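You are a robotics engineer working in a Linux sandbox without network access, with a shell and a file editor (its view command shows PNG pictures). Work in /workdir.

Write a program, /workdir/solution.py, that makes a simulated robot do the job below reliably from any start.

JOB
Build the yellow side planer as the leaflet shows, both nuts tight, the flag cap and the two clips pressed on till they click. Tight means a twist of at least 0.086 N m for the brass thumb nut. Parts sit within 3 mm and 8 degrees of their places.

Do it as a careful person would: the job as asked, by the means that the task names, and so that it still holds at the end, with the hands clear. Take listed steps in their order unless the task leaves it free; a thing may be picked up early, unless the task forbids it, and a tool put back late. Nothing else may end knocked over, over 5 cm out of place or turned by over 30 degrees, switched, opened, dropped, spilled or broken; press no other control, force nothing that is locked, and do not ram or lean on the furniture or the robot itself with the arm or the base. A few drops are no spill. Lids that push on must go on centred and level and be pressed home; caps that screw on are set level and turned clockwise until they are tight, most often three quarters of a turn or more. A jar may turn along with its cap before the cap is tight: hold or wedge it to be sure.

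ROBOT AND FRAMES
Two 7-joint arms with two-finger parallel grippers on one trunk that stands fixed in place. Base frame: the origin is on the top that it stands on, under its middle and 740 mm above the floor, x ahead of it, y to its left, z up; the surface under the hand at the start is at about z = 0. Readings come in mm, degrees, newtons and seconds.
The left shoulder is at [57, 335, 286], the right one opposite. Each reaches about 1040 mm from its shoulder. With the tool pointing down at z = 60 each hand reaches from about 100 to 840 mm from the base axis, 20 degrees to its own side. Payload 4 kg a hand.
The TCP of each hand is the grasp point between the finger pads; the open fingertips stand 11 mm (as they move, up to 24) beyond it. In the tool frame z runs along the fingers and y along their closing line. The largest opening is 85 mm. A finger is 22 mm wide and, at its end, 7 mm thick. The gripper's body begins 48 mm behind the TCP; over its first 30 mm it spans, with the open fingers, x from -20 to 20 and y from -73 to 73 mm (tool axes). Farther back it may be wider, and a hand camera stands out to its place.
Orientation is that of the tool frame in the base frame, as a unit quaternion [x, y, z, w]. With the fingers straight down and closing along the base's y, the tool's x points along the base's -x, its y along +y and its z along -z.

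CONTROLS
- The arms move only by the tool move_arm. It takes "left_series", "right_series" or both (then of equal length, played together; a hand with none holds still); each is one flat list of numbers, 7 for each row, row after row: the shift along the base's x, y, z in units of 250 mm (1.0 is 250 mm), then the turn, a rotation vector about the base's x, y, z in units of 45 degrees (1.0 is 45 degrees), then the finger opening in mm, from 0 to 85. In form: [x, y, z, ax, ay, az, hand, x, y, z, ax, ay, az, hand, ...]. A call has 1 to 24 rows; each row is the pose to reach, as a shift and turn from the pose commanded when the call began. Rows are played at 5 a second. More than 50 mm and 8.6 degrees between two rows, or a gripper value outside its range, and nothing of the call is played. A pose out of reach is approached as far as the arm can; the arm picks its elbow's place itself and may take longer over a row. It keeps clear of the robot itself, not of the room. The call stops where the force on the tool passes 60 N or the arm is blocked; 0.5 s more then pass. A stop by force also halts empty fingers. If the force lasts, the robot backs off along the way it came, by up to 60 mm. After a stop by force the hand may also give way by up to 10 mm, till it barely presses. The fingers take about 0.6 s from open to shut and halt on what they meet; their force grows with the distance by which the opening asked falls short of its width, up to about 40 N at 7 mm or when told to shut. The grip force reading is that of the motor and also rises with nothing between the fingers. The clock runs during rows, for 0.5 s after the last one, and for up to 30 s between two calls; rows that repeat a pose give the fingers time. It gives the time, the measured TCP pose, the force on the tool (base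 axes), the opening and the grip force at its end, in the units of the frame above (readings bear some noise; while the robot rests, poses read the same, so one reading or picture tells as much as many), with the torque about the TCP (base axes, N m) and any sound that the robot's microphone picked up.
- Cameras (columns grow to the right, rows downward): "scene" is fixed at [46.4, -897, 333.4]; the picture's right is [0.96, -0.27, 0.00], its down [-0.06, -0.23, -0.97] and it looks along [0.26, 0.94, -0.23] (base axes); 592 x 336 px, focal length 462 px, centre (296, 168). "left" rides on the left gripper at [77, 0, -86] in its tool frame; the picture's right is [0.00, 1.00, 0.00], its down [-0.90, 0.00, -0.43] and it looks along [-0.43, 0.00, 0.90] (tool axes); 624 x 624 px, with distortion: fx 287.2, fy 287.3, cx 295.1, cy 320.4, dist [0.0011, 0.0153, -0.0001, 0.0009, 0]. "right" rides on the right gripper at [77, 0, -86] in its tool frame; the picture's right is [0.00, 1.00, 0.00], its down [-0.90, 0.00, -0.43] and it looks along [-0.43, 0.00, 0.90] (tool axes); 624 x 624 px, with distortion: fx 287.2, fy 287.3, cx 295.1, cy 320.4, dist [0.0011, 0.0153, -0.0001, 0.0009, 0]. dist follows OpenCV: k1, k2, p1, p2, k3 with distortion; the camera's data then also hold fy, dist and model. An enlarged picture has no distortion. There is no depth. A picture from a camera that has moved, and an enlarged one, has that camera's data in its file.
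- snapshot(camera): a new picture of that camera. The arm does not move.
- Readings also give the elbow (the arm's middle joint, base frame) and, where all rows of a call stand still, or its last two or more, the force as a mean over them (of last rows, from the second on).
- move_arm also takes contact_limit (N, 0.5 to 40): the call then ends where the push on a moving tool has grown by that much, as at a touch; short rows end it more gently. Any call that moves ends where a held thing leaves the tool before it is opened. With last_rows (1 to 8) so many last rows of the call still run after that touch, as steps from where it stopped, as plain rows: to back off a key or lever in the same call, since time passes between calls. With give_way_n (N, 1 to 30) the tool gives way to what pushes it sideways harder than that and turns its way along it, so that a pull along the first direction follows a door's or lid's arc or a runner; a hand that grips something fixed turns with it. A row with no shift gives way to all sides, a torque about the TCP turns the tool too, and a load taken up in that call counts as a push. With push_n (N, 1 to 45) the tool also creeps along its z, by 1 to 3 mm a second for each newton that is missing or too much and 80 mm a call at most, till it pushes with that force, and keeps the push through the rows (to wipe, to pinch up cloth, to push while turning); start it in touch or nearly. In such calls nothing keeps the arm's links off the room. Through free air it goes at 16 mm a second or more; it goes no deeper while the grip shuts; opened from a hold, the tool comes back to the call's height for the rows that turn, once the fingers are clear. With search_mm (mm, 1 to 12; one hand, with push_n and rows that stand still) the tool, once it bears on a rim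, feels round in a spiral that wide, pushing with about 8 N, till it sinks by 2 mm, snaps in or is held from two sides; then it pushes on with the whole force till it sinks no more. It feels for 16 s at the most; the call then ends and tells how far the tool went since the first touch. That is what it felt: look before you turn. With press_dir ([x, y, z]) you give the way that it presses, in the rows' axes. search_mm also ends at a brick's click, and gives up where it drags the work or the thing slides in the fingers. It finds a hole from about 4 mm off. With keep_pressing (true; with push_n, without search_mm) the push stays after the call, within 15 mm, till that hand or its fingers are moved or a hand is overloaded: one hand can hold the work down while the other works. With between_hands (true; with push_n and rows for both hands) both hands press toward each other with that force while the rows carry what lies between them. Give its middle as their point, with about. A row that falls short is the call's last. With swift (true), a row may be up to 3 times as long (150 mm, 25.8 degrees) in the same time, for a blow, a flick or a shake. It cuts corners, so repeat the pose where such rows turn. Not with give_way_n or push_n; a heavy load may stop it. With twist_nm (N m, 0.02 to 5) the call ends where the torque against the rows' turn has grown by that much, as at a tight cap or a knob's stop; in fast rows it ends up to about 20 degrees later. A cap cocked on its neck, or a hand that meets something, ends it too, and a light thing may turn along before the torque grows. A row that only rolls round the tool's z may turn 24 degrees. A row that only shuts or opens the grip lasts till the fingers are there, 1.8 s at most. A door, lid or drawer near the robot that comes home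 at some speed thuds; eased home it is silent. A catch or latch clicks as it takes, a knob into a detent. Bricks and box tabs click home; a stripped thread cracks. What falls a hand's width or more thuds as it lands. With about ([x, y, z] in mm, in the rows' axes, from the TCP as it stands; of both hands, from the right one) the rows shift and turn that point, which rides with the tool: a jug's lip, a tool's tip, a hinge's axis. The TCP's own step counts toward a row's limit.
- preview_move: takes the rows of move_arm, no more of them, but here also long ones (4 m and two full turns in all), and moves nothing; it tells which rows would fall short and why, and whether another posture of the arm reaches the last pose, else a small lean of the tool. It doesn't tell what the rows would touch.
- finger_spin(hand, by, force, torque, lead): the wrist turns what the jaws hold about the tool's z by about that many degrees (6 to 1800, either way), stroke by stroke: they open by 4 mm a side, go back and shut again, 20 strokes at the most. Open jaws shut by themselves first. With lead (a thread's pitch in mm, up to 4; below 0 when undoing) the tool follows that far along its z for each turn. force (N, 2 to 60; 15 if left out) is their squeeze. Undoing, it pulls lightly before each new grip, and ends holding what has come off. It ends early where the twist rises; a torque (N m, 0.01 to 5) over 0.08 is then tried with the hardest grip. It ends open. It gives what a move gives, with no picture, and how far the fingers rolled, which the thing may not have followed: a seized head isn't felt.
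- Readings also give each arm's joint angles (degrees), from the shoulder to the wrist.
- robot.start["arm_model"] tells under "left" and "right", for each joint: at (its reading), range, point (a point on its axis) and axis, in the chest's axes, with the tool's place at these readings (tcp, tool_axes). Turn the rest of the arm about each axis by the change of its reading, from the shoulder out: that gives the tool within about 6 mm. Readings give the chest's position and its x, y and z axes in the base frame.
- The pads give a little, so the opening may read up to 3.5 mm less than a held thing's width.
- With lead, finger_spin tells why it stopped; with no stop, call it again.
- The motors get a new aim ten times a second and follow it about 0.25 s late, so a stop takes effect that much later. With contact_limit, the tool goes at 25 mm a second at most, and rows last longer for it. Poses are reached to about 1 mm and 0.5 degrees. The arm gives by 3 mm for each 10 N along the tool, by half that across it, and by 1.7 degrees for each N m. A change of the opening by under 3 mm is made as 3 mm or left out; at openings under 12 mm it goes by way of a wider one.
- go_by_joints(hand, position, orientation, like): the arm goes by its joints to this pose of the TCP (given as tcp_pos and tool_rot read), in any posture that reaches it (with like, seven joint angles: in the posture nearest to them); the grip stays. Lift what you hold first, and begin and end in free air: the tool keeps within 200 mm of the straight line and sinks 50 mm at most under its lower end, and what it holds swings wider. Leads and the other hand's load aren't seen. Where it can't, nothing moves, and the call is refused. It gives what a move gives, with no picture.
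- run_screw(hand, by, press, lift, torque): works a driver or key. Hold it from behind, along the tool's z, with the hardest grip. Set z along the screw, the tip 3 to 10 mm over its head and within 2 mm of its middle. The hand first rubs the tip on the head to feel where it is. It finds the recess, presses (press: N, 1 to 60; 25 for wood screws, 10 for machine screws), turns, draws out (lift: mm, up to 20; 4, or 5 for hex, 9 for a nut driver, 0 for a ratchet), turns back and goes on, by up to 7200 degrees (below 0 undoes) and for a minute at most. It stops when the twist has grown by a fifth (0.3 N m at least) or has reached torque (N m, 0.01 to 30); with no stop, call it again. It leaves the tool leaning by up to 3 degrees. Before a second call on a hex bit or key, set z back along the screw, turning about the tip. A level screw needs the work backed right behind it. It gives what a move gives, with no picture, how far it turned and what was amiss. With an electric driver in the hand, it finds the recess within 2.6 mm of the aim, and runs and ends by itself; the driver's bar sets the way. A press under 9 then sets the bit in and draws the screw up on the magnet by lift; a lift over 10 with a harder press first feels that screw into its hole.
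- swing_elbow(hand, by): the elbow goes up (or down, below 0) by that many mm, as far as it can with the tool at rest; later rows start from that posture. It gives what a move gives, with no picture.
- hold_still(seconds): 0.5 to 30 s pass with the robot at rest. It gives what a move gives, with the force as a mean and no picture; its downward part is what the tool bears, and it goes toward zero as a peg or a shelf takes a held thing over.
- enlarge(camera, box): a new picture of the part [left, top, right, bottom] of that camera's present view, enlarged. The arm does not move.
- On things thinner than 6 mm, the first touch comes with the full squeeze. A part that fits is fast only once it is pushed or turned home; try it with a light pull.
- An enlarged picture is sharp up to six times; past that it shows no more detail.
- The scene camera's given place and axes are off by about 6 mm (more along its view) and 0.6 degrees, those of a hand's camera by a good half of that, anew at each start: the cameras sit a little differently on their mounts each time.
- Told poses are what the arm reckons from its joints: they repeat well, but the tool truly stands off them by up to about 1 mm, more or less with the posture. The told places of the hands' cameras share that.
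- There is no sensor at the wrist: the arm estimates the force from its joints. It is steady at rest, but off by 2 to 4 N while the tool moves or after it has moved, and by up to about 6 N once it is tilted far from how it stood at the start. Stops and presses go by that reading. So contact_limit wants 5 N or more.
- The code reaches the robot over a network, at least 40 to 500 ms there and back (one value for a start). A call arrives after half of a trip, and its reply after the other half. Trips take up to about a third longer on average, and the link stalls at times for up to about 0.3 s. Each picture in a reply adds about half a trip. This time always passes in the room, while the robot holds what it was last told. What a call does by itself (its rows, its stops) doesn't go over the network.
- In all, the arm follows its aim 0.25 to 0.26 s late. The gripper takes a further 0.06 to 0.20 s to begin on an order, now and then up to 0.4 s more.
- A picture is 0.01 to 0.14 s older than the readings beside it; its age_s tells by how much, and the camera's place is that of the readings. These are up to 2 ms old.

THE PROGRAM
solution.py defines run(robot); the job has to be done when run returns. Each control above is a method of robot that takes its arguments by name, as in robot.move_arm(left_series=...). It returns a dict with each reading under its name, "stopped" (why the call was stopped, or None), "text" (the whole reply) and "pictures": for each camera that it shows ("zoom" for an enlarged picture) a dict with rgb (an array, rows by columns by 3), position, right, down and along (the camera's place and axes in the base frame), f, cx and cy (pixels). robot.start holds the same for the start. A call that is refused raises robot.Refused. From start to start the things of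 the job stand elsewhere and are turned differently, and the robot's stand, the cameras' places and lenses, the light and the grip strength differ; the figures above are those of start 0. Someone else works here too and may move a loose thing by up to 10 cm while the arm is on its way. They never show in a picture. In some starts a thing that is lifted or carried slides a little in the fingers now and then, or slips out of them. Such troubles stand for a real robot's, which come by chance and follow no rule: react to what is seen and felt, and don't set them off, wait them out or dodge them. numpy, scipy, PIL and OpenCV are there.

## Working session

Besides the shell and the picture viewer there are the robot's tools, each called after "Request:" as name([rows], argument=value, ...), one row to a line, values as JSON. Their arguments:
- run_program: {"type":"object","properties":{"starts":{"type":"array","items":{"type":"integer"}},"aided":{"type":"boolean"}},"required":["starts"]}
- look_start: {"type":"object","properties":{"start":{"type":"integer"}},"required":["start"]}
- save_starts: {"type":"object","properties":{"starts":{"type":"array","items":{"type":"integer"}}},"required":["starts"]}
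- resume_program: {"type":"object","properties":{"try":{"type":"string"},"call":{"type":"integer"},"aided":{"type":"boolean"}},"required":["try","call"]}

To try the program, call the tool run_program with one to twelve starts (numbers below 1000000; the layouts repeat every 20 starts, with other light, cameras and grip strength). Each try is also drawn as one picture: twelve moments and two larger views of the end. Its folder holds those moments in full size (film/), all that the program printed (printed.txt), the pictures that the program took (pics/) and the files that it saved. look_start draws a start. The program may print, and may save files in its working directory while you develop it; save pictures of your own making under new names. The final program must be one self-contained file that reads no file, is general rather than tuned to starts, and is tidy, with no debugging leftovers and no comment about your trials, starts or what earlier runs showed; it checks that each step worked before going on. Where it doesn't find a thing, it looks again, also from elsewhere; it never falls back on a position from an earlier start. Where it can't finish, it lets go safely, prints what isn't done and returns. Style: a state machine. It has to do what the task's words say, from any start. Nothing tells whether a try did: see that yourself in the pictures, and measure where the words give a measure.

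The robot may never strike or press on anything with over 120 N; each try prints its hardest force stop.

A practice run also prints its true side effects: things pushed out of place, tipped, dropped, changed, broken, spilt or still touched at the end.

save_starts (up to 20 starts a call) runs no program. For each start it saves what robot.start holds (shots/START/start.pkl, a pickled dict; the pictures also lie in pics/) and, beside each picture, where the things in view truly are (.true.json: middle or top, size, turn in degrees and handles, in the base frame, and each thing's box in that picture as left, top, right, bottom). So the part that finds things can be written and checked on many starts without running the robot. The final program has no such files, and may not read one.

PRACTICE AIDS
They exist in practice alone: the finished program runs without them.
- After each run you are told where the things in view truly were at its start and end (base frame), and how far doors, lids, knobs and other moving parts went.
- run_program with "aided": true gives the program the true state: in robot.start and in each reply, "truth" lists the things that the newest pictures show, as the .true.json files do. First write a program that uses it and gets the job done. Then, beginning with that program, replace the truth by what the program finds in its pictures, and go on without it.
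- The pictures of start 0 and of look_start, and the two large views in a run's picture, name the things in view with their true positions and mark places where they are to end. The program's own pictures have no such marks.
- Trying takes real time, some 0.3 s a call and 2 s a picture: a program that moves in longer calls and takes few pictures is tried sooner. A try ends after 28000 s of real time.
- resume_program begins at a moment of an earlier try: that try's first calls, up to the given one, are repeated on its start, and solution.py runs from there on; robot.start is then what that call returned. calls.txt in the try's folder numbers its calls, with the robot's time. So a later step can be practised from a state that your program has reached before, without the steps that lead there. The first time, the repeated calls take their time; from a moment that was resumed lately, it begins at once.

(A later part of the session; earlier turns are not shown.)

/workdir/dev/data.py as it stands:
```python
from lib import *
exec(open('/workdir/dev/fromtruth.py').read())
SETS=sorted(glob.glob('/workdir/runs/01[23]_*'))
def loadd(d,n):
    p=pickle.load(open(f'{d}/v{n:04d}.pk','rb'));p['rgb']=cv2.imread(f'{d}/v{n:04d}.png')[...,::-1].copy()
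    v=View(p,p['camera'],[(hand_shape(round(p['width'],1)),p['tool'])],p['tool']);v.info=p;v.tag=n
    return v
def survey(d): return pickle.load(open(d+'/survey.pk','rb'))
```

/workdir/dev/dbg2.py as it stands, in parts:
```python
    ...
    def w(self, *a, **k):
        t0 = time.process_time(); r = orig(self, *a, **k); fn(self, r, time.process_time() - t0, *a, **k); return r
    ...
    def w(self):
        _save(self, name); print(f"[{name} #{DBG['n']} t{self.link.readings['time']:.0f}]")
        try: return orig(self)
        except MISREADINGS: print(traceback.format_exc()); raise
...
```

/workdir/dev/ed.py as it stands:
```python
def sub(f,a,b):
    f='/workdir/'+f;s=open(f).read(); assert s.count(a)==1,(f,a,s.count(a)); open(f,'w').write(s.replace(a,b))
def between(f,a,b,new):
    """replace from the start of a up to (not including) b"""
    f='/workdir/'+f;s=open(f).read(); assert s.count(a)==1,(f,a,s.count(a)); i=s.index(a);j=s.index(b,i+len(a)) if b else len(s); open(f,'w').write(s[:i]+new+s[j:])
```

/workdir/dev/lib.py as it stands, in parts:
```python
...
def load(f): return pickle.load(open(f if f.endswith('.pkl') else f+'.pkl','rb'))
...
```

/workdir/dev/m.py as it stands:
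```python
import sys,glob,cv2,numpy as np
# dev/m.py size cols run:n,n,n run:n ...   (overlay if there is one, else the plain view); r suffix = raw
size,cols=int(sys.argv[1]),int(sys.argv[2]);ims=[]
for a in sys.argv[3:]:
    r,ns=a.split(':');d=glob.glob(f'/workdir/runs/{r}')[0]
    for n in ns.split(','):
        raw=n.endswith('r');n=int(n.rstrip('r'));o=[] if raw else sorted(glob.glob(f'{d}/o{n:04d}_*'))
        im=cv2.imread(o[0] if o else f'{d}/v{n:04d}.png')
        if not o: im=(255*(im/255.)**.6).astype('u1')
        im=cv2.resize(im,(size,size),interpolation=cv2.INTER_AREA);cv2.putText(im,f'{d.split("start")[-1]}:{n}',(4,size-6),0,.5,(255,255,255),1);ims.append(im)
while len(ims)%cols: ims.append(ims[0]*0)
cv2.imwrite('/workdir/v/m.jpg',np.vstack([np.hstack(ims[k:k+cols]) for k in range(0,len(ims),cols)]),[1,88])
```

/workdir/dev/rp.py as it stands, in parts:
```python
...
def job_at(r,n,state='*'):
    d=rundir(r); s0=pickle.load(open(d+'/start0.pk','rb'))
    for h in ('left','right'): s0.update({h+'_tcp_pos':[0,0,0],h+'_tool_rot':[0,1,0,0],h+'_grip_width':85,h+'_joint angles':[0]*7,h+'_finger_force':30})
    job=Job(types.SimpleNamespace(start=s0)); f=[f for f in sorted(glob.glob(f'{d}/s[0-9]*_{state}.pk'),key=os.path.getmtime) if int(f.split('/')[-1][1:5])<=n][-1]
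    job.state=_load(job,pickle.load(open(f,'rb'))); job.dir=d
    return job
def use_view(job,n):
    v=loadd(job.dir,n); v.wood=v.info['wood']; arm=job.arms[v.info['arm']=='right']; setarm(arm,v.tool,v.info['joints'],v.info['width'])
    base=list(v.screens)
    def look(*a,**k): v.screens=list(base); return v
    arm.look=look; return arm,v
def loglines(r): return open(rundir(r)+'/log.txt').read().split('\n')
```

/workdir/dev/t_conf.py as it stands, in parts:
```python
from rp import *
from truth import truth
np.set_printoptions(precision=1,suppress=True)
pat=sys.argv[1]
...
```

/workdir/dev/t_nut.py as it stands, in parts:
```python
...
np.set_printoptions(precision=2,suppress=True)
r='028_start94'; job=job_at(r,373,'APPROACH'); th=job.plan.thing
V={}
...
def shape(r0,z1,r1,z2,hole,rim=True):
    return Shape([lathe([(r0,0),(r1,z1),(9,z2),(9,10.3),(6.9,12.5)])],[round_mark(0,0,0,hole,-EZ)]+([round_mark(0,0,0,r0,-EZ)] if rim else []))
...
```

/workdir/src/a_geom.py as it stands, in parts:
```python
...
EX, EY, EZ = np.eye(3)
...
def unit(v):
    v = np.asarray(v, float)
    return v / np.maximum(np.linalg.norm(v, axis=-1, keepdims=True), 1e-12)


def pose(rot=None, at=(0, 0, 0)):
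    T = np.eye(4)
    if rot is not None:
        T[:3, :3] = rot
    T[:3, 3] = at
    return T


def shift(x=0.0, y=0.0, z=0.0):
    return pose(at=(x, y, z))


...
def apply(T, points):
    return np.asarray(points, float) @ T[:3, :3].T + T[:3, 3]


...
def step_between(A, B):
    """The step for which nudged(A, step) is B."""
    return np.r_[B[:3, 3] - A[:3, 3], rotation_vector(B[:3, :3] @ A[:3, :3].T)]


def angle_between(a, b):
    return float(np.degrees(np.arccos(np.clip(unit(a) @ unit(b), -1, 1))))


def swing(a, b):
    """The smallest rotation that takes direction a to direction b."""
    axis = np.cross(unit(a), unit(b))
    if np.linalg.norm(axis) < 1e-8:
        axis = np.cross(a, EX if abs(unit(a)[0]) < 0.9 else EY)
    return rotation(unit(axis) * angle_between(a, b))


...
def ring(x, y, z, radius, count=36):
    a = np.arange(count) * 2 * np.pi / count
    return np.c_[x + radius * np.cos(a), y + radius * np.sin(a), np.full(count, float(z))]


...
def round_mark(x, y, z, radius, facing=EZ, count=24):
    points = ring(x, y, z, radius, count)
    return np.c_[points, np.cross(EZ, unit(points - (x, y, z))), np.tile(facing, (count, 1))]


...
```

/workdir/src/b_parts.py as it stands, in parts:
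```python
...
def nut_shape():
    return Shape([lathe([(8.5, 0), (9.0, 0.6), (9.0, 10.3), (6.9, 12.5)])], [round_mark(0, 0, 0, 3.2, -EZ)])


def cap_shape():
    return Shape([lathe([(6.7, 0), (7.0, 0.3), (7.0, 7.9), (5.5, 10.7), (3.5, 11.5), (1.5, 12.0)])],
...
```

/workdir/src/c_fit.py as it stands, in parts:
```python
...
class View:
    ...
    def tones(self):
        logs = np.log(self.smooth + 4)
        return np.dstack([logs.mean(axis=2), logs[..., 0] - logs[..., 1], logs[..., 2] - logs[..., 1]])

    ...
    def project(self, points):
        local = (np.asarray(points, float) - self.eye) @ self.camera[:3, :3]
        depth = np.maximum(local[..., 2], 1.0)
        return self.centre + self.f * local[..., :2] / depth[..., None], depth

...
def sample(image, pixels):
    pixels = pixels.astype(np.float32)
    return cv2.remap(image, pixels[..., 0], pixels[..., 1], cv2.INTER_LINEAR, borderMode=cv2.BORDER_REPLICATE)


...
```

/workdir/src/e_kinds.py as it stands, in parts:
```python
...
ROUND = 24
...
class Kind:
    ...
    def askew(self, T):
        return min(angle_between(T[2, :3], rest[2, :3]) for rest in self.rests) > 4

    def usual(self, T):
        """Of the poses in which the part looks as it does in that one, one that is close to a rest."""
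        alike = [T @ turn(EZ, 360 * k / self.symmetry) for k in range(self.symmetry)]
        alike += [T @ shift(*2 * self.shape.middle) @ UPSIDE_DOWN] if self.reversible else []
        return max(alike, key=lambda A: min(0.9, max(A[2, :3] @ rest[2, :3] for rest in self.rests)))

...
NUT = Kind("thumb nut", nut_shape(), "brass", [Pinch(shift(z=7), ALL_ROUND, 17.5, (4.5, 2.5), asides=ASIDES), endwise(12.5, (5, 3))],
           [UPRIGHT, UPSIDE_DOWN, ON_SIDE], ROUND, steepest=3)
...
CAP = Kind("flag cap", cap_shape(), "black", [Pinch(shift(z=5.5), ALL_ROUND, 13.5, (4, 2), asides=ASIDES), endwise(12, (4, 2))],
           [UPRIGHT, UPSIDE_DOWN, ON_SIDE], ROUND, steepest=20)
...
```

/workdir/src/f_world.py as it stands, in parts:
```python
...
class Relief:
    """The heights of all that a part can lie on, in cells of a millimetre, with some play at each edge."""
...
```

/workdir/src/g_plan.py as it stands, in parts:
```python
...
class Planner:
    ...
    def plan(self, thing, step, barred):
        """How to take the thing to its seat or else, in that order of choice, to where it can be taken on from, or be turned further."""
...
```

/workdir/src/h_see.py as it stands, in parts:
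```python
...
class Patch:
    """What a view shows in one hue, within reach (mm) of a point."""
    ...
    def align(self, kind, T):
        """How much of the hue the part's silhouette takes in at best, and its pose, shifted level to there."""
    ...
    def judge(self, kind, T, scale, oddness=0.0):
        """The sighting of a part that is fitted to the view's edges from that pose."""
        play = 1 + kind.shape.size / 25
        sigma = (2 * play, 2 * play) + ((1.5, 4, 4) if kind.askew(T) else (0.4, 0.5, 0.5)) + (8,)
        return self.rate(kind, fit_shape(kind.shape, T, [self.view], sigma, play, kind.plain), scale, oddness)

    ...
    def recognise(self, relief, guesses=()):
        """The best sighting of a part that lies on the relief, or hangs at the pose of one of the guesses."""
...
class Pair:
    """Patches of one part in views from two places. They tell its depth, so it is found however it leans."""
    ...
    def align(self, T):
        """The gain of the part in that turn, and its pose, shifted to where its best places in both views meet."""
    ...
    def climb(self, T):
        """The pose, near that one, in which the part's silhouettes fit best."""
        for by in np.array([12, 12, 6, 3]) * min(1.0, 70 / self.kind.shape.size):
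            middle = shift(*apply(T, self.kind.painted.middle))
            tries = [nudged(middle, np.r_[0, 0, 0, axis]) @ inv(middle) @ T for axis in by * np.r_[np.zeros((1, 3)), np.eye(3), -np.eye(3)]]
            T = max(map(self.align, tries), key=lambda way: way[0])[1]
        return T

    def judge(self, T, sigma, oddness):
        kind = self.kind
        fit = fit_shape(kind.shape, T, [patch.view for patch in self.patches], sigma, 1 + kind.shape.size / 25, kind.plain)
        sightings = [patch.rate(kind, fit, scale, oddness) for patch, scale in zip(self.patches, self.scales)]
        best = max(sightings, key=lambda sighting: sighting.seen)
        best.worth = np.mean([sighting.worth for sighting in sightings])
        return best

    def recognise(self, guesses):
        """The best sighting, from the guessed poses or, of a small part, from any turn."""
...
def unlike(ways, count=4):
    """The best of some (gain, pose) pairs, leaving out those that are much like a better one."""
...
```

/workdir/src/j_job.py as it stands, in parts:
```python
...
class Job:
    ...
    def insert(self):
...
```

View /workdir/v/a.jpg

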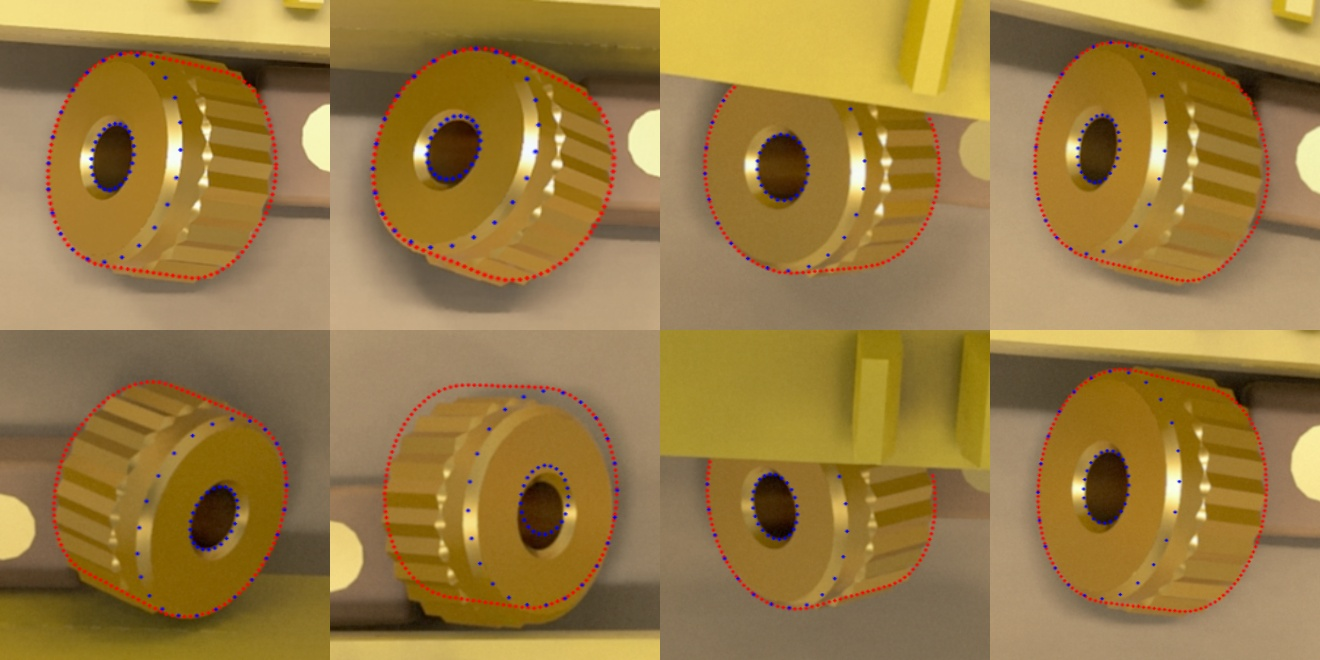

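```bash
cd /workdir && cat > dev/t_pair2.py <<'E'
from rp import *
np.set_printoptions(precision=2,suppress=True)
r='028_start94'
UP=unit(np.array([.11,.74,-.67])); MID=np.array([385.2,-67.56,27.17])
for a,b in [(365,367),(373,375),(380,382),(387,389)]:
    job=job_at(r,a,'APPROACH'); W=job.world; th=job.plan.thing
    def patch(n):
        arm,v=use_view(job,n); v=job.eyes.look(arm,without=th); return Patch(v,[th.kind],apply(th.pose,th.kind.painted.middle),10)
    P=[patch(a),patch(b)]; t0=time.time()
    s1=P[0].recognise(Relief(W,without=th),[th]); t1=time.time()
    pair=Pair(P,s1.thing); s=pair.recognise([s1.thing.pose,th.pose]); t2=time.time()
    T=shift(*MID)@pose(swing(EZ,UP))@shift(0,0,-6.25)
    g,TA=pair.align(T); st=pair.judge(T,(3,3,4,8,8,8),0); st2=pair.judge(T,(1,1,1,4,4,4),0); sa=pair.judge(TA,(3,3,4,8,8,8),0)
    d=lambda s:'%s err%.0f s%.2f w%.2f'%(s.thing.middle,angle_between(s.thing.pose[:3,2],UP),s.support,s.worth)
    print(a,b,'found',d(s),'%.1fs'%(t2-t1),'\n   from truth',d(st),'|',d(st2),'\n   aligned',apply(TA,(0,0,6.25)),d(sa))
E
python3 - <<'E'
import sys; sys.path.insert(0,'dev')
from ed import *
sub('src/b_parts.py','[round_mark(0, 0, 0, 3.2, -EZ)])\n\n\ndef cap','[round_mark(0, 0, 0, 2.8, -EZ), round_mark(0, 0, 0, 8.6, -EZ)])\n\n\ndef cap')
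E
python3 dev/t_pair2.py; grep -n "def round_mark" -A6 src/a_geom.py; sed -n 1,60p src/c_fit.py
```

```text
365 367 found [385.46 -67.18  26.1 ] err5 s0.74 w1.62 1.2s 
   from truth [385.47 -67.17  25.64] err3 s0.73 w1.57 | [385.48 -67.17  26.13] err2 s0.72 w1.56 
   aligned [385.73 -67.11  24.3 ] [385.46 -67.17  25.58] err3 s0.73 w1.57
373 375 found [385.29 -67.16  25.7 ] err2 s0.77 w1.75 1.1s 
   from truth [385.28 -67.15  25.79] err2 s0.78 w1.76 | [385.22 -67.15  26.29] err1 s0.77 w1.75 
   aligned [385.43 -67.12  26.49] [385.28 -67.15  25.77] err2 s0.78 w1.76
380 382 found [383.67 -67.85  29.22] err117 s0.60 w1.50 1.1s 
   from truth [383.4  -67.37  25.71] err4 s0.75 w1.60 | [383.51 -67.4   26.37] err4 s0.74 w1.60 
   aligned [383.82 -65.16  29.82] [383.41 -67.37  25.77] err4 s0.75 w1.60
387 389 found [384.27 -67.91  29.4 ] err121 s0.64 w1.58 1.2s 
   from truth [385.18 -67.29  25.99] err3 s0.77 w1.66 | [385.13 -67.28  26.27] err3 s0.77 w1.66 
   aligned [385.59 -67.32  26.28] [385.19 -67.29  25.97] err3 s0.77 w1.66
159:def round_mark(x, y, z, radius, facing=EZ, count=24):
160-    points = ring(x, y, z, radius, count)
161-    return np.c_[points, np.cross(EZ, unit(points - (x, y, z))), np.tile(facing, (count, 1))]
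162-
163-
164-class Shape:
165-    """A rigid thing: convex solids, and lines on them that show in a picture."""


# ---------------------------------------------------------------- pictures, and fitting shapes to them

TONES = {       # logarithms of brightness, red over green and blue over green, against the board's wood; and their spreads
    "wood": ((-0.1, 0.01, 0.0), (0.25, 0.04, 0.05)),
    "rim": ((-0.3, -0.15, 0.1), (0.3, 0.09, 0.05)),
    "mat": ((-0.45, -0.32, 0.2), (0.3, 0.04, 0.04)),
    "teal": ((-0.7, -0.62, 0.47), (0.4, 0.1, 0.09)),
    "white": ((0.35, -0.15, 0.27), (0.2, 0.04, 0.04)),
    "grey": ((-0.35, -0.17, 0.3), (0.22, 0.05, 0.05)),
    "black": ((-1.05, -0.13, 0.27), (0.3, 0.06, 0.07)),
    "yellow": ((-0.3, 0.01, -1.18), (0.25, 0.05, 0.18)),
    "glossy yellow": ((-0.1, 0.0, -0.83), (0.18, 0.035, 0.14)),
    "brass": ((-0.3, 0.08, -0.58), (0.45, 0.12, 0.17)),
    "orange": ((-0.42, 0.63, -0.5), (0.25, 0.08, 0.1)),
    "red": ((-0.65, 0.82, 0.2), (0.45, 0.28, 0.1)),
    "blue": ((-0.45, -0.46, 0.72), (0.45, 0.16, 0.15))}
HUES = {colour: (colour,) for colour in TONES} | {      # the tones that count for a colour
    "grey": ("grey", "black"), "black": ("grey", "black"), "yellow": ("yellow", "glossy yellow", "brass")}
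USUAL_WOOD = np.array([4.9, 0.24, -0.38])
EDGE_FLOOR = 0.012      # the contrast from which a step in a picture counts as an edge
EDGE_DOUBT = 4.0        # neighbouring edge points err together, so each counts for less


class View:
    """A picture without distortion, its camera's pose, and the (shape, pose) pairs that may hide things in it."""

    def __init__(self, picture, camera, screens=(), tool=None, wood=USUAL_WOOD):
        self.picture = picture
        self.f = picture["f"]
        self.centre = np.array([picture["cx"], picture["cy"]])
        self.size = np.array(picture["rgb"].shape[1::-1])
        self.camera = camera
        self.screens = list(screens)
        self.tool = tool
        self.wood = wood

    def shrunk(self, scale):
        size = np.round(self.size * min(scale, 1.0)).astype(int)
        cx, cy = (self.centre + 0.5) * size / self.size - 0.5
        rgb = cv2.resize(self.picture["rgb"], size, interpolation=cv2.INTER_AREA)
        return View(dict(rgb=rgb, f=self.f * size[0] / self.size[0], cx=cx, cy=cy), self.camera, self.screens, self.tool, self.wood)

    def within(self, frame):
        """The same view in another frame."""
        back = inv(frame)
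        return View(self.picture, back @ self.camera, [(shape, back @ T) for shape, T in self.screens], back @ self.tool, self.wood)

    def smooth(self):
        return cv2.GaussianBlur(self.picture["rgb"].astype(np.float32), (0, 0), 0.9)

    def tones(self):
        logs = np.log(self.smooth + 4)
        return np.dstack([logs.mean(axis=2), logs[..., 0] - logs[..., 1], logs[..., 2] - logs[..., 1]])

    def colours(self):
```

```bash
cd /workdir && python3 - <<'E'
import sys; sys.path.insert(0,'dev')
from ed import *
between('src/h_see.py','        starts = [T for _, T in unlike([(gain','        return max(sightings, key=lambda sighting: sighting.worth)\n\n\ndef unlike','''        sightings = [self.judge(T, (2, 2, 0.4, 0.5, 0.5, 6), -0.08) for T in guesses if not kind.askew(T)]
        sightings += [self.judge(start, free, -0.04) for T in guesses for start in (T, self.climb(T))]
        sightings += [self.judge(self.climb(T), free, 0.0) for _, T in unlike([(gain, kind.usual(T)) for gain, T in ways], 6)]
        if kind.symmetry == ROUND:      # its silhouette tells little of how it is turned
            middle = shift(*max(sightings, key=lambda sighting: sighting.worth).thing.middle)
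            sightings += [self.judge(middle @ T @ shift(*-kind.shape.middle), free, 0.0) for T in turns]
''')
E
python3 dev/t_pair2.py | grep found
```

```text
365 367 found [385.46 -67.18  26.1 ] err5 s0.74 w1.62 6.8s 
373 375 found [385.29 -67.16  25.7 ] err2 s0.77 w1.75 7.2s 
380 382 found [383.4  -67.38  25.98] err4 s0.75 w1.61 6.7s 
387 389 found [385.07 -67.28  26.35] err4 s0.77 w1.66 7.3s 
```

```bash
cd /workdir && cat > dev/t_bore.py <<'E'
from rp import *
np.set_printoptions(precision=2,suppress=True)
out=collections.defaultdict(list); odd=[]
for d in sorted(glob.glob('/workdir/runs/02[0-8]_*')):
    r=d.split('/')[-1]
    if not os.path.exists(d+'/log.txt'): continue
    for l in loglines(r):
        m=re.match(r'\s+(confirm|id)#(\d+) (thumb nut|flag cap)\[(.*?)\] up\[(.*?)\] s([\d.]+).*w([\d.]+)',l)
        if not m or float(m[7])<1.6: continue
        n=int(m[2]); kind=NUT if 'nut' in m[3] else CAP; mid=np.array(m[4].split(),float); up=np.array(m[5].split(),float)
        if not os.path.exists(f'{d}/v{n:04d}.pk'): continue
        if up[2]<.95: odd.append((r,n,m[1],kind.name,up[2],m[6])); continue
        v=loadd(d,n); T=shift(*mid)@shift(*-kind.shape.middle); z=2*kind.shape.middle[2]
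        a,b=(sample(v.tones[...,0].copy(),v.project(apply(T,ring(0,0,z,q)))[0][None]).mean() for q in (1.2,4.7))
        out[kind.name,m[1]].append(b-a)
for k,x in out.items(): print(k,len(x),np.percentile(x,[0,5,50,95,100]))
for o in odd: print(o)
job=job_at('028_start94',373,'APPROACH')
T=shift(385.2,-67.56,27.17)@pose(swing(EZ,unit(np.array([.11,.74,-.67]))))@shift(0,0,-6.25)
for n in (365,367,373,375,380,382,389):
    v=loadd(job.dir,n); a,b=(sample(v.tones[...,0].copy(),v.project(apply(T,ring(0,0,0,q)))[0][None]).mean() for q in (1.2,4.7)); print(n,round(b-a,2),end='; ')
E
python3 dev/t_bore.py
```

```text
('thumb nut', 'id') 83 [-0.22 -0.2   0.01  0.03  0.04]
('flag cap', 'id') 50 [-0.47 -0.46 -0.33 -0.06  0.03]
('thumb nut', 'confirm') 35 [-0.2  -0.11  0.01  0.07  0.08]
('flag cap', 'confirm') 18 [-0.18 -0.16  0.06  0.17  0.28]
('021_start50', 22, 'id', 'thumb nut', np.float64(-1.0), '0.49')
('021_start50', 261, 'id', 'thumb nut', np.float64(-1.0), '0.52')
('025_start69', 29, 'id', 'flag cap', np.float64(-1.0), '0.83')
('025_start75', 35, 'id', 'flag cap', np.float64(-0.0), '0.88')
('028_start83', 377, 'id', 'flag cap', np.float64(-0.1), '0.76')
('028_start83', 404, 'confirm', 'flag cap', np.float64(-0.0), '0.87')
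('028_start89', 31, 'id', 'flag cap', np.float64(-1.0), '0.78')
('028_start91', 304, 'id', 'thumb nut', np.float64(-1.0), '0.51')
('028_start95', 36, 'id', 'flag cap', np.float64(-0.0), '0.82')
('028_start95', 393, 'confirm', 'flag cap', np.float64(-0.0), '0.83')
('028_start95', 429, 'id', 'flag cap', np.float64(-1.0), '0.73')
365 1.16; 367 0.95; 373 1.18; 375 1.01; 380 1.15; 382 1.31; 389 1.16; 
```

```bash
cd /workdir && python3 dev/m.py 260 5 025_start69:29r 028_start89:31r 028_start95:429r,393r,36r 028_start83:404r,377r 028_start91:304r 021_start50:22r,261r; grep -n "flag cap" runs/025_start69/log.txt runs/028_start89/log.txt | cut -c1-170 | head -12;  grep -n "flag cap" runs/028_start95/log.txt | cut -c1-170
```

```text
runs/025_start69/log.txt:30:   id#29 flag cap[183.1  85.5   5.8] up[ 0.1 -0.1 -1. ] s0.83 f0.81 v1.00 w1.80 2.1s
runs/025_start69/log.txt:45:   id#47 flag cap[ 507.6 -169.1   25.1] up[-1.   0.3 -0. ] s0.50 f0.88 v1.00 w1.32 UNSURE 4.1s
runs/025_start69/log.txt:58:   id#64 flag cap[182.1 -12.   18.3] up[-0.8  0.   0.6] s0.38 f0.59 v1.00 w0.70 UNSURE 3.9s
runs/028_start89/log.txt:32:   id#31 flag cap[183.2  85.7   5.7] up[ 0.1 -0.1 -1. ] s0.78 f0.80 v1.00 w1.72 1.9s
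runs/028_start89/log.txt:33:   id#32 flag cap[176.9   5.   21.7] up[-1.  -0.1  0. ] s0.39 f0.55 v1.00 w0.61 UNSURE 3.5s
runs/028_start89/log.txt:560:== flag cap[183.2  85.7   5.7] up[ 0.1 -0.1 -1. ] r c1.4 lean 4/10 w14/22 g0.2 VIA [450.1 249.8  30. ] up[-0.  0. -1.]  4s
runs/028_start89/log.txt:565:   confirm#426 flag cap[183.   86.1   6. ] up[0. 0. 1.] s0.92 f0.83 v1.00 w2.08 d[ -0.5  -0.4 -11.7 -40.2 169.9 -10.3]
runs/028_start89/log.txt:567:== flag cap[183.   86.1   6. ] up[0. 0. 1.] r c0.4 lean 0/0 w14/26 g0.2   1s
runs/028_start89/log.txt:572:   confirm#430 flag cap[182.8  86.    5.9] up[-0.  0.  1.] s0.90 f0.82 v1.00 w2.08 d[-0.2 -0.1 -0.1 -0.   0.   0.7]
runs/028_start89/log.txt:601:   seat#451 flag cap d[-0.1 -0.1  0.6  0.2  0.   0. ] s0.87/0.87 n116
runs/028_start89/log.txt:726:   seat#541 flag cap d[ 0.1  0.2  0.5  0.4 -0.  -0. ] s0.79/0.79 n93
29:   id#28 flag cap[177.5 -76.6   6.8] up[-1.  -0.1 -0. ] s0.69 f0.73 v1.00 w1.57 1.7s
36:   id#36 flag cap[178.2 -77.5   6.8] up[-1.  -0.2 -0. ] s0.82 f0.74 v1.00 w1.65 1.8s
499:== flag cap[178.2 -77.5   6.8] up[-1.  -0.2 -0. ] r c2.1 lean 9/0 w14/26 g0.2 VIA [429.4 189.6  25. ] up[-1.  0.  0.]  7s
506:   single flag cap[177.1 -77.6   6.1] up[-1.  -0.2 -0. ] s0.94 f0.82 v1.00 w2.21 -> pair 1.1s
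507:   confirm#369 flag cap[176.4 -77.9   4.6] up[-1.  -0.2 -0. ] s0.92 f0.83 v1.00 w2.09 d[-1.8 -0.4 -2.3 -4.7 -0.9  0.3]
509:== flag cap[176.4 -77.9   4.6] up[-1.  -0.2 -0. ] l c3.0 lean 4/0 w14/32 g1.2 VIA [429.4 189.6  25. ] up[-1.  0.  0.] skew 7s
517:   single flag cap[176.6 -77.6   4.5] up[-1.  -0.2 -0. ] s0.95 f0.85 v1.00 w2.19 -> pair 1.1s
518:   confirm#377 flag cap[177.1 -77.7   5.6] up[-0.9 -0.3 -0. ] s0.91 f0.84 v1.00 w2.15 d[ 0.7  0.1  0.9 -4.9 -0.4  0.2]
537:== flag cap[435.4 189.6  25.1] up[-1.  0.  0.] l c6.4 lean 36/53 w14/38 g1.2 VIA [450.5 279.5  18. ] up[0. 0. 1.] skew 10s
542:   confirm#393 flag cap[436.7 189.8  25. ] up[-1. -0. -0.] s0.83 f0.79 v1.00 w1.93 d[ 1.3  0.2 -0.1 -0.   0.   0.2]
561:== flag cap[435.4 189.6  25.1] up[-1.  0.  0.] l c5.3 lean 37/53 w14/38 g0.2 VIA [450.5 279.5  18. ] up[0. 0. 1.]  3s
569:   id#410 flag cap[438.  190.3  24. ] up[0. 0. 1.] s0.53 f0.65 v1.00 w1.52 1.4s
575:   id#418 flag cap[437.9 190.2  24. ] up[ 0. -0.  1.] s0.53 f0.62 v1.00 w1.40 1.2s
584:   id#429 flag cap[437.5 188.7  23.7] up[ 0.  -0.1 -1. ] s0.73 f0.67 v1.00 w1.76 1.5s
587:== flag cap[437.5 188.7  23.7] up[ 0.  -0.1 -1. ] l c0.9 lean 6/0 w14/26 g0.2 VIA [435.3 189.6  30. ] up[-0.  0. -1.]  3s
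591:   confirm#432 flag cap[435.3 199.4  24. ] up[-0.  0.  1.] s0.09 f0.00 v1.00 w-0.13 UNSURE d[ -2.3  10.1 -11.6   8.7 178.1  -8.3]
592:APPROACH: the flag cap is not where it was seen
596:Not done: flag cap, red clip, blue clip
```

View /workdir/v/m.jpg

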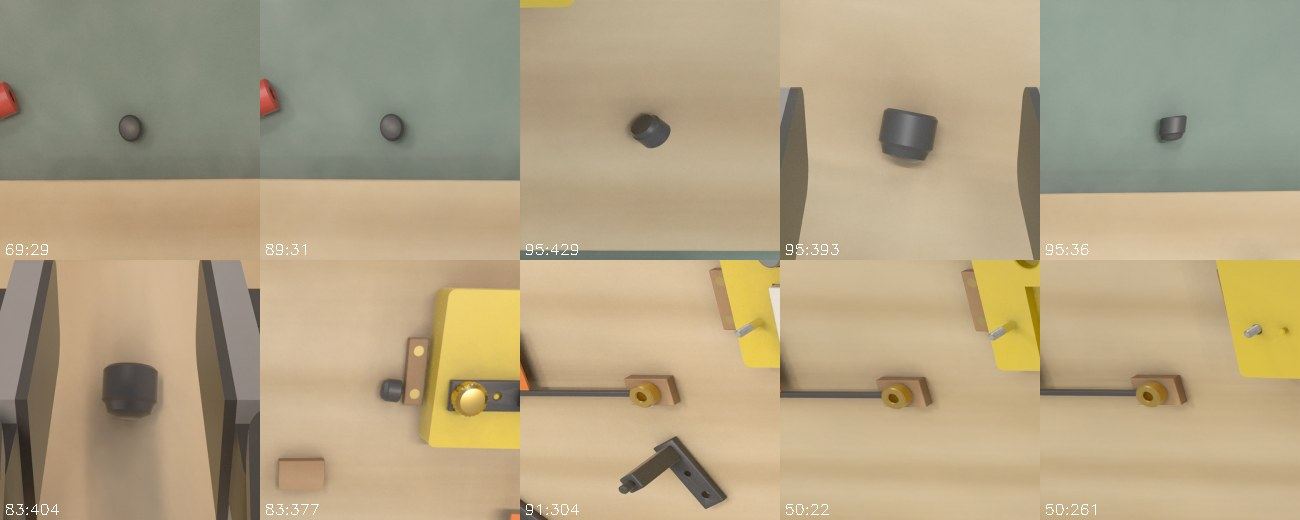

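```bash
cd /workdir && cat > dev/t_play.py <<'E'
from rp import *
np.set_printoptions(precision=1,suppress=True)
S=[]
for d in sorted(glob.glob('/workdir/runs/02[5-8]_*')):
    if not os.path.exists(d+'/log.txt'): continue
    G=[]
    for f in glob.glob(d+'/s[0-9]*_RELEASE.pk'):
        e=pickle.load(open(f,'rb')); G.append(step_between(e['board'],e['hull']))
    s=[float(x) for x in re.findall(r'base#\d+ d\[.*?\] s([\d.]+)',open(d+'/log.txt').read())]; S+=s
    if G: print(d[-7:],np.abs(G).max(axis=0)[[0,1,5]],min(s),end=' | ')
print(); print(np.percentile(S,[0,1,5,25,50]))
E
python3 dev/t_play.py; sed -n 60,95p src/c_fit.py; sed -n 164,203p src/a_geom.py
```

```text
start62 [0.7 1.  0.2] 0.92 | start63 [0.5 0.8 0.1] 0.91 | start66 [0.9 0.7 0.4] 0.95 | start69 [0.4 0.4 0.2] 0.96 | start71 [1.3 0.5 0.3] 0.95 | start72 [1.  0.6 0.2] 0.9 | start73 [0.7 0.5 0.3] 0.97 | start74 [1.1 0.1 0.1] 0.96 | start75 [0.6 0.4 0.3] 0.94 | start76 [0.3 1.  0.1] 0.9 | start77 [1.2 0.6 0.1] 0.91 | start78 [1.1 1.1 0.4] 0.87 | start73 [1.1 2.2 0.5] 0.88 | start82 [1.9 1.9 0.5] 0.83 | start83 [1.2 1.9 1.7] 0.92 | start86 [1.7 1.5 0.3] 0.9 | start89 [1.4 2.  1.3] 0.88 | start91 [1.3 2.3 0.7] 0.92 | start92 [0.7 1.  1.3] 0.93 | start94 [1.3 0.7 0.2] 0.87 | start95 [1.1 1.5 1. ] 0.91 | start96 [1.5 0.5 0.5] 0.92 | start97 [1.  2.  0.6] 0.92 | start98 [0.9 1.2 0.3] 0.86 | start99 [0.8 1.2 0.9] 0.92 | 
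[0.8 0.9 0.9 1.  1. ]
    def colours(self):
        """For each colour, how likely each pixel is to be of it."""
        odds = {}
        for colour, (mean, spread) in TONES.items():
            away = np.square((self.tones - np.float32(self.wood + mean)) / np.float32(spread)) @ np.ones(3, np.float32)
            odds[colour] = (1 + away / 8) ** -5.5 / float(np.prod(spread))
        total = sum(odds.values())
        return {colour: odds[colour] / total for colour in TONES}

    def likeness(self, colour):
        return sum(self.colours[tone] for tone in HUES[colour])

    @property
    def eye(self):
        return self.camera[:3, 3]

    def project(self, points):
        local = (np.asarray(points, float) - self.eye) @ self.camera[:3, :3]
        depth = np.maximum(local[..., 2], 1.0)
        return self.centre + self.f * local[..., :2] / depth[..., None], depth

    def at_height(self, pixels, z):
        flat = (np.asarray(pixels, float) - self.centre) / self.f
        rays = np.concatenate([flat, np.ones_like(flat[..., :1])], axis=-1) @ self.camera[:3, :3].T
        return self.eye + rays * ((z - self.eye[2]) / np.minimum(rays[..., 2], -1e-3))[..., None]

    def pixel_size(self, point):
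        return float(self.project(point)[1] / self.f)

    def sees(self, points):
        pixels = self.project(points)[0]
        seen = np.all((pixels >= 2) & (pixels <= self.size - 3), axis=1)
        for shape, T in self.screens:
            seen &= ~shape.hides(T, self.eye, points, 0.5)
        return seen

class Shape:
    """A rigid thing: convex solids, and lines on them that show in a picture."""

    def __init__(self, solids, marks=()):
        self.solids = list(solids)
        self.marks = np.vstack(marks) if len(marks) else np.zeros((0, 9))
        self._skins = {}

    def skin(self, spacing=2.5):
        if spacing not in self._skins:
            self._skins[spacing] = np.vstack([s.skin(spacing) for s in self.solids])
        return self._skins[spacing]

    def middle(self):
        return (self.skin().min(axis=0) + self.skin().max(axis=0)) / 2

    def size(self):
        return float(np.ptp(self.skin(), axis=0).max())

    def gap(self, points):
        return np.min([s.gap(points) for s in self.solids], axis=0)

    def hides(self, T, eye, points, grown=0.0):
        back = inv(T)
        eye, points = apply(back, eye), apply(back, points)
        hidden = np.zeros(len(points), bool)
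        for solid in self.solids:
            hidden |= solid.hides(eye, points, grown)
        return hidden

    def squashed(self, across, width):
        """The shape as it looks when it is pinched to that width along a direction."""
        scale = np.eye(3) - np.outer(across, across) * (1 - width / np.ptp(self.skin() @ across))
        return Shape([Solid(s.corners @ scale, s.rounding, s.outlined) for s in self.solids],
                     [np.c_[self.marks[:, :3] @ scale, self.marks[:, 3:]]])

    def lowest(self, T):
        return min(apply(T, s.corners)[:, 2].min() - s.rounding for s in self.solids)
```

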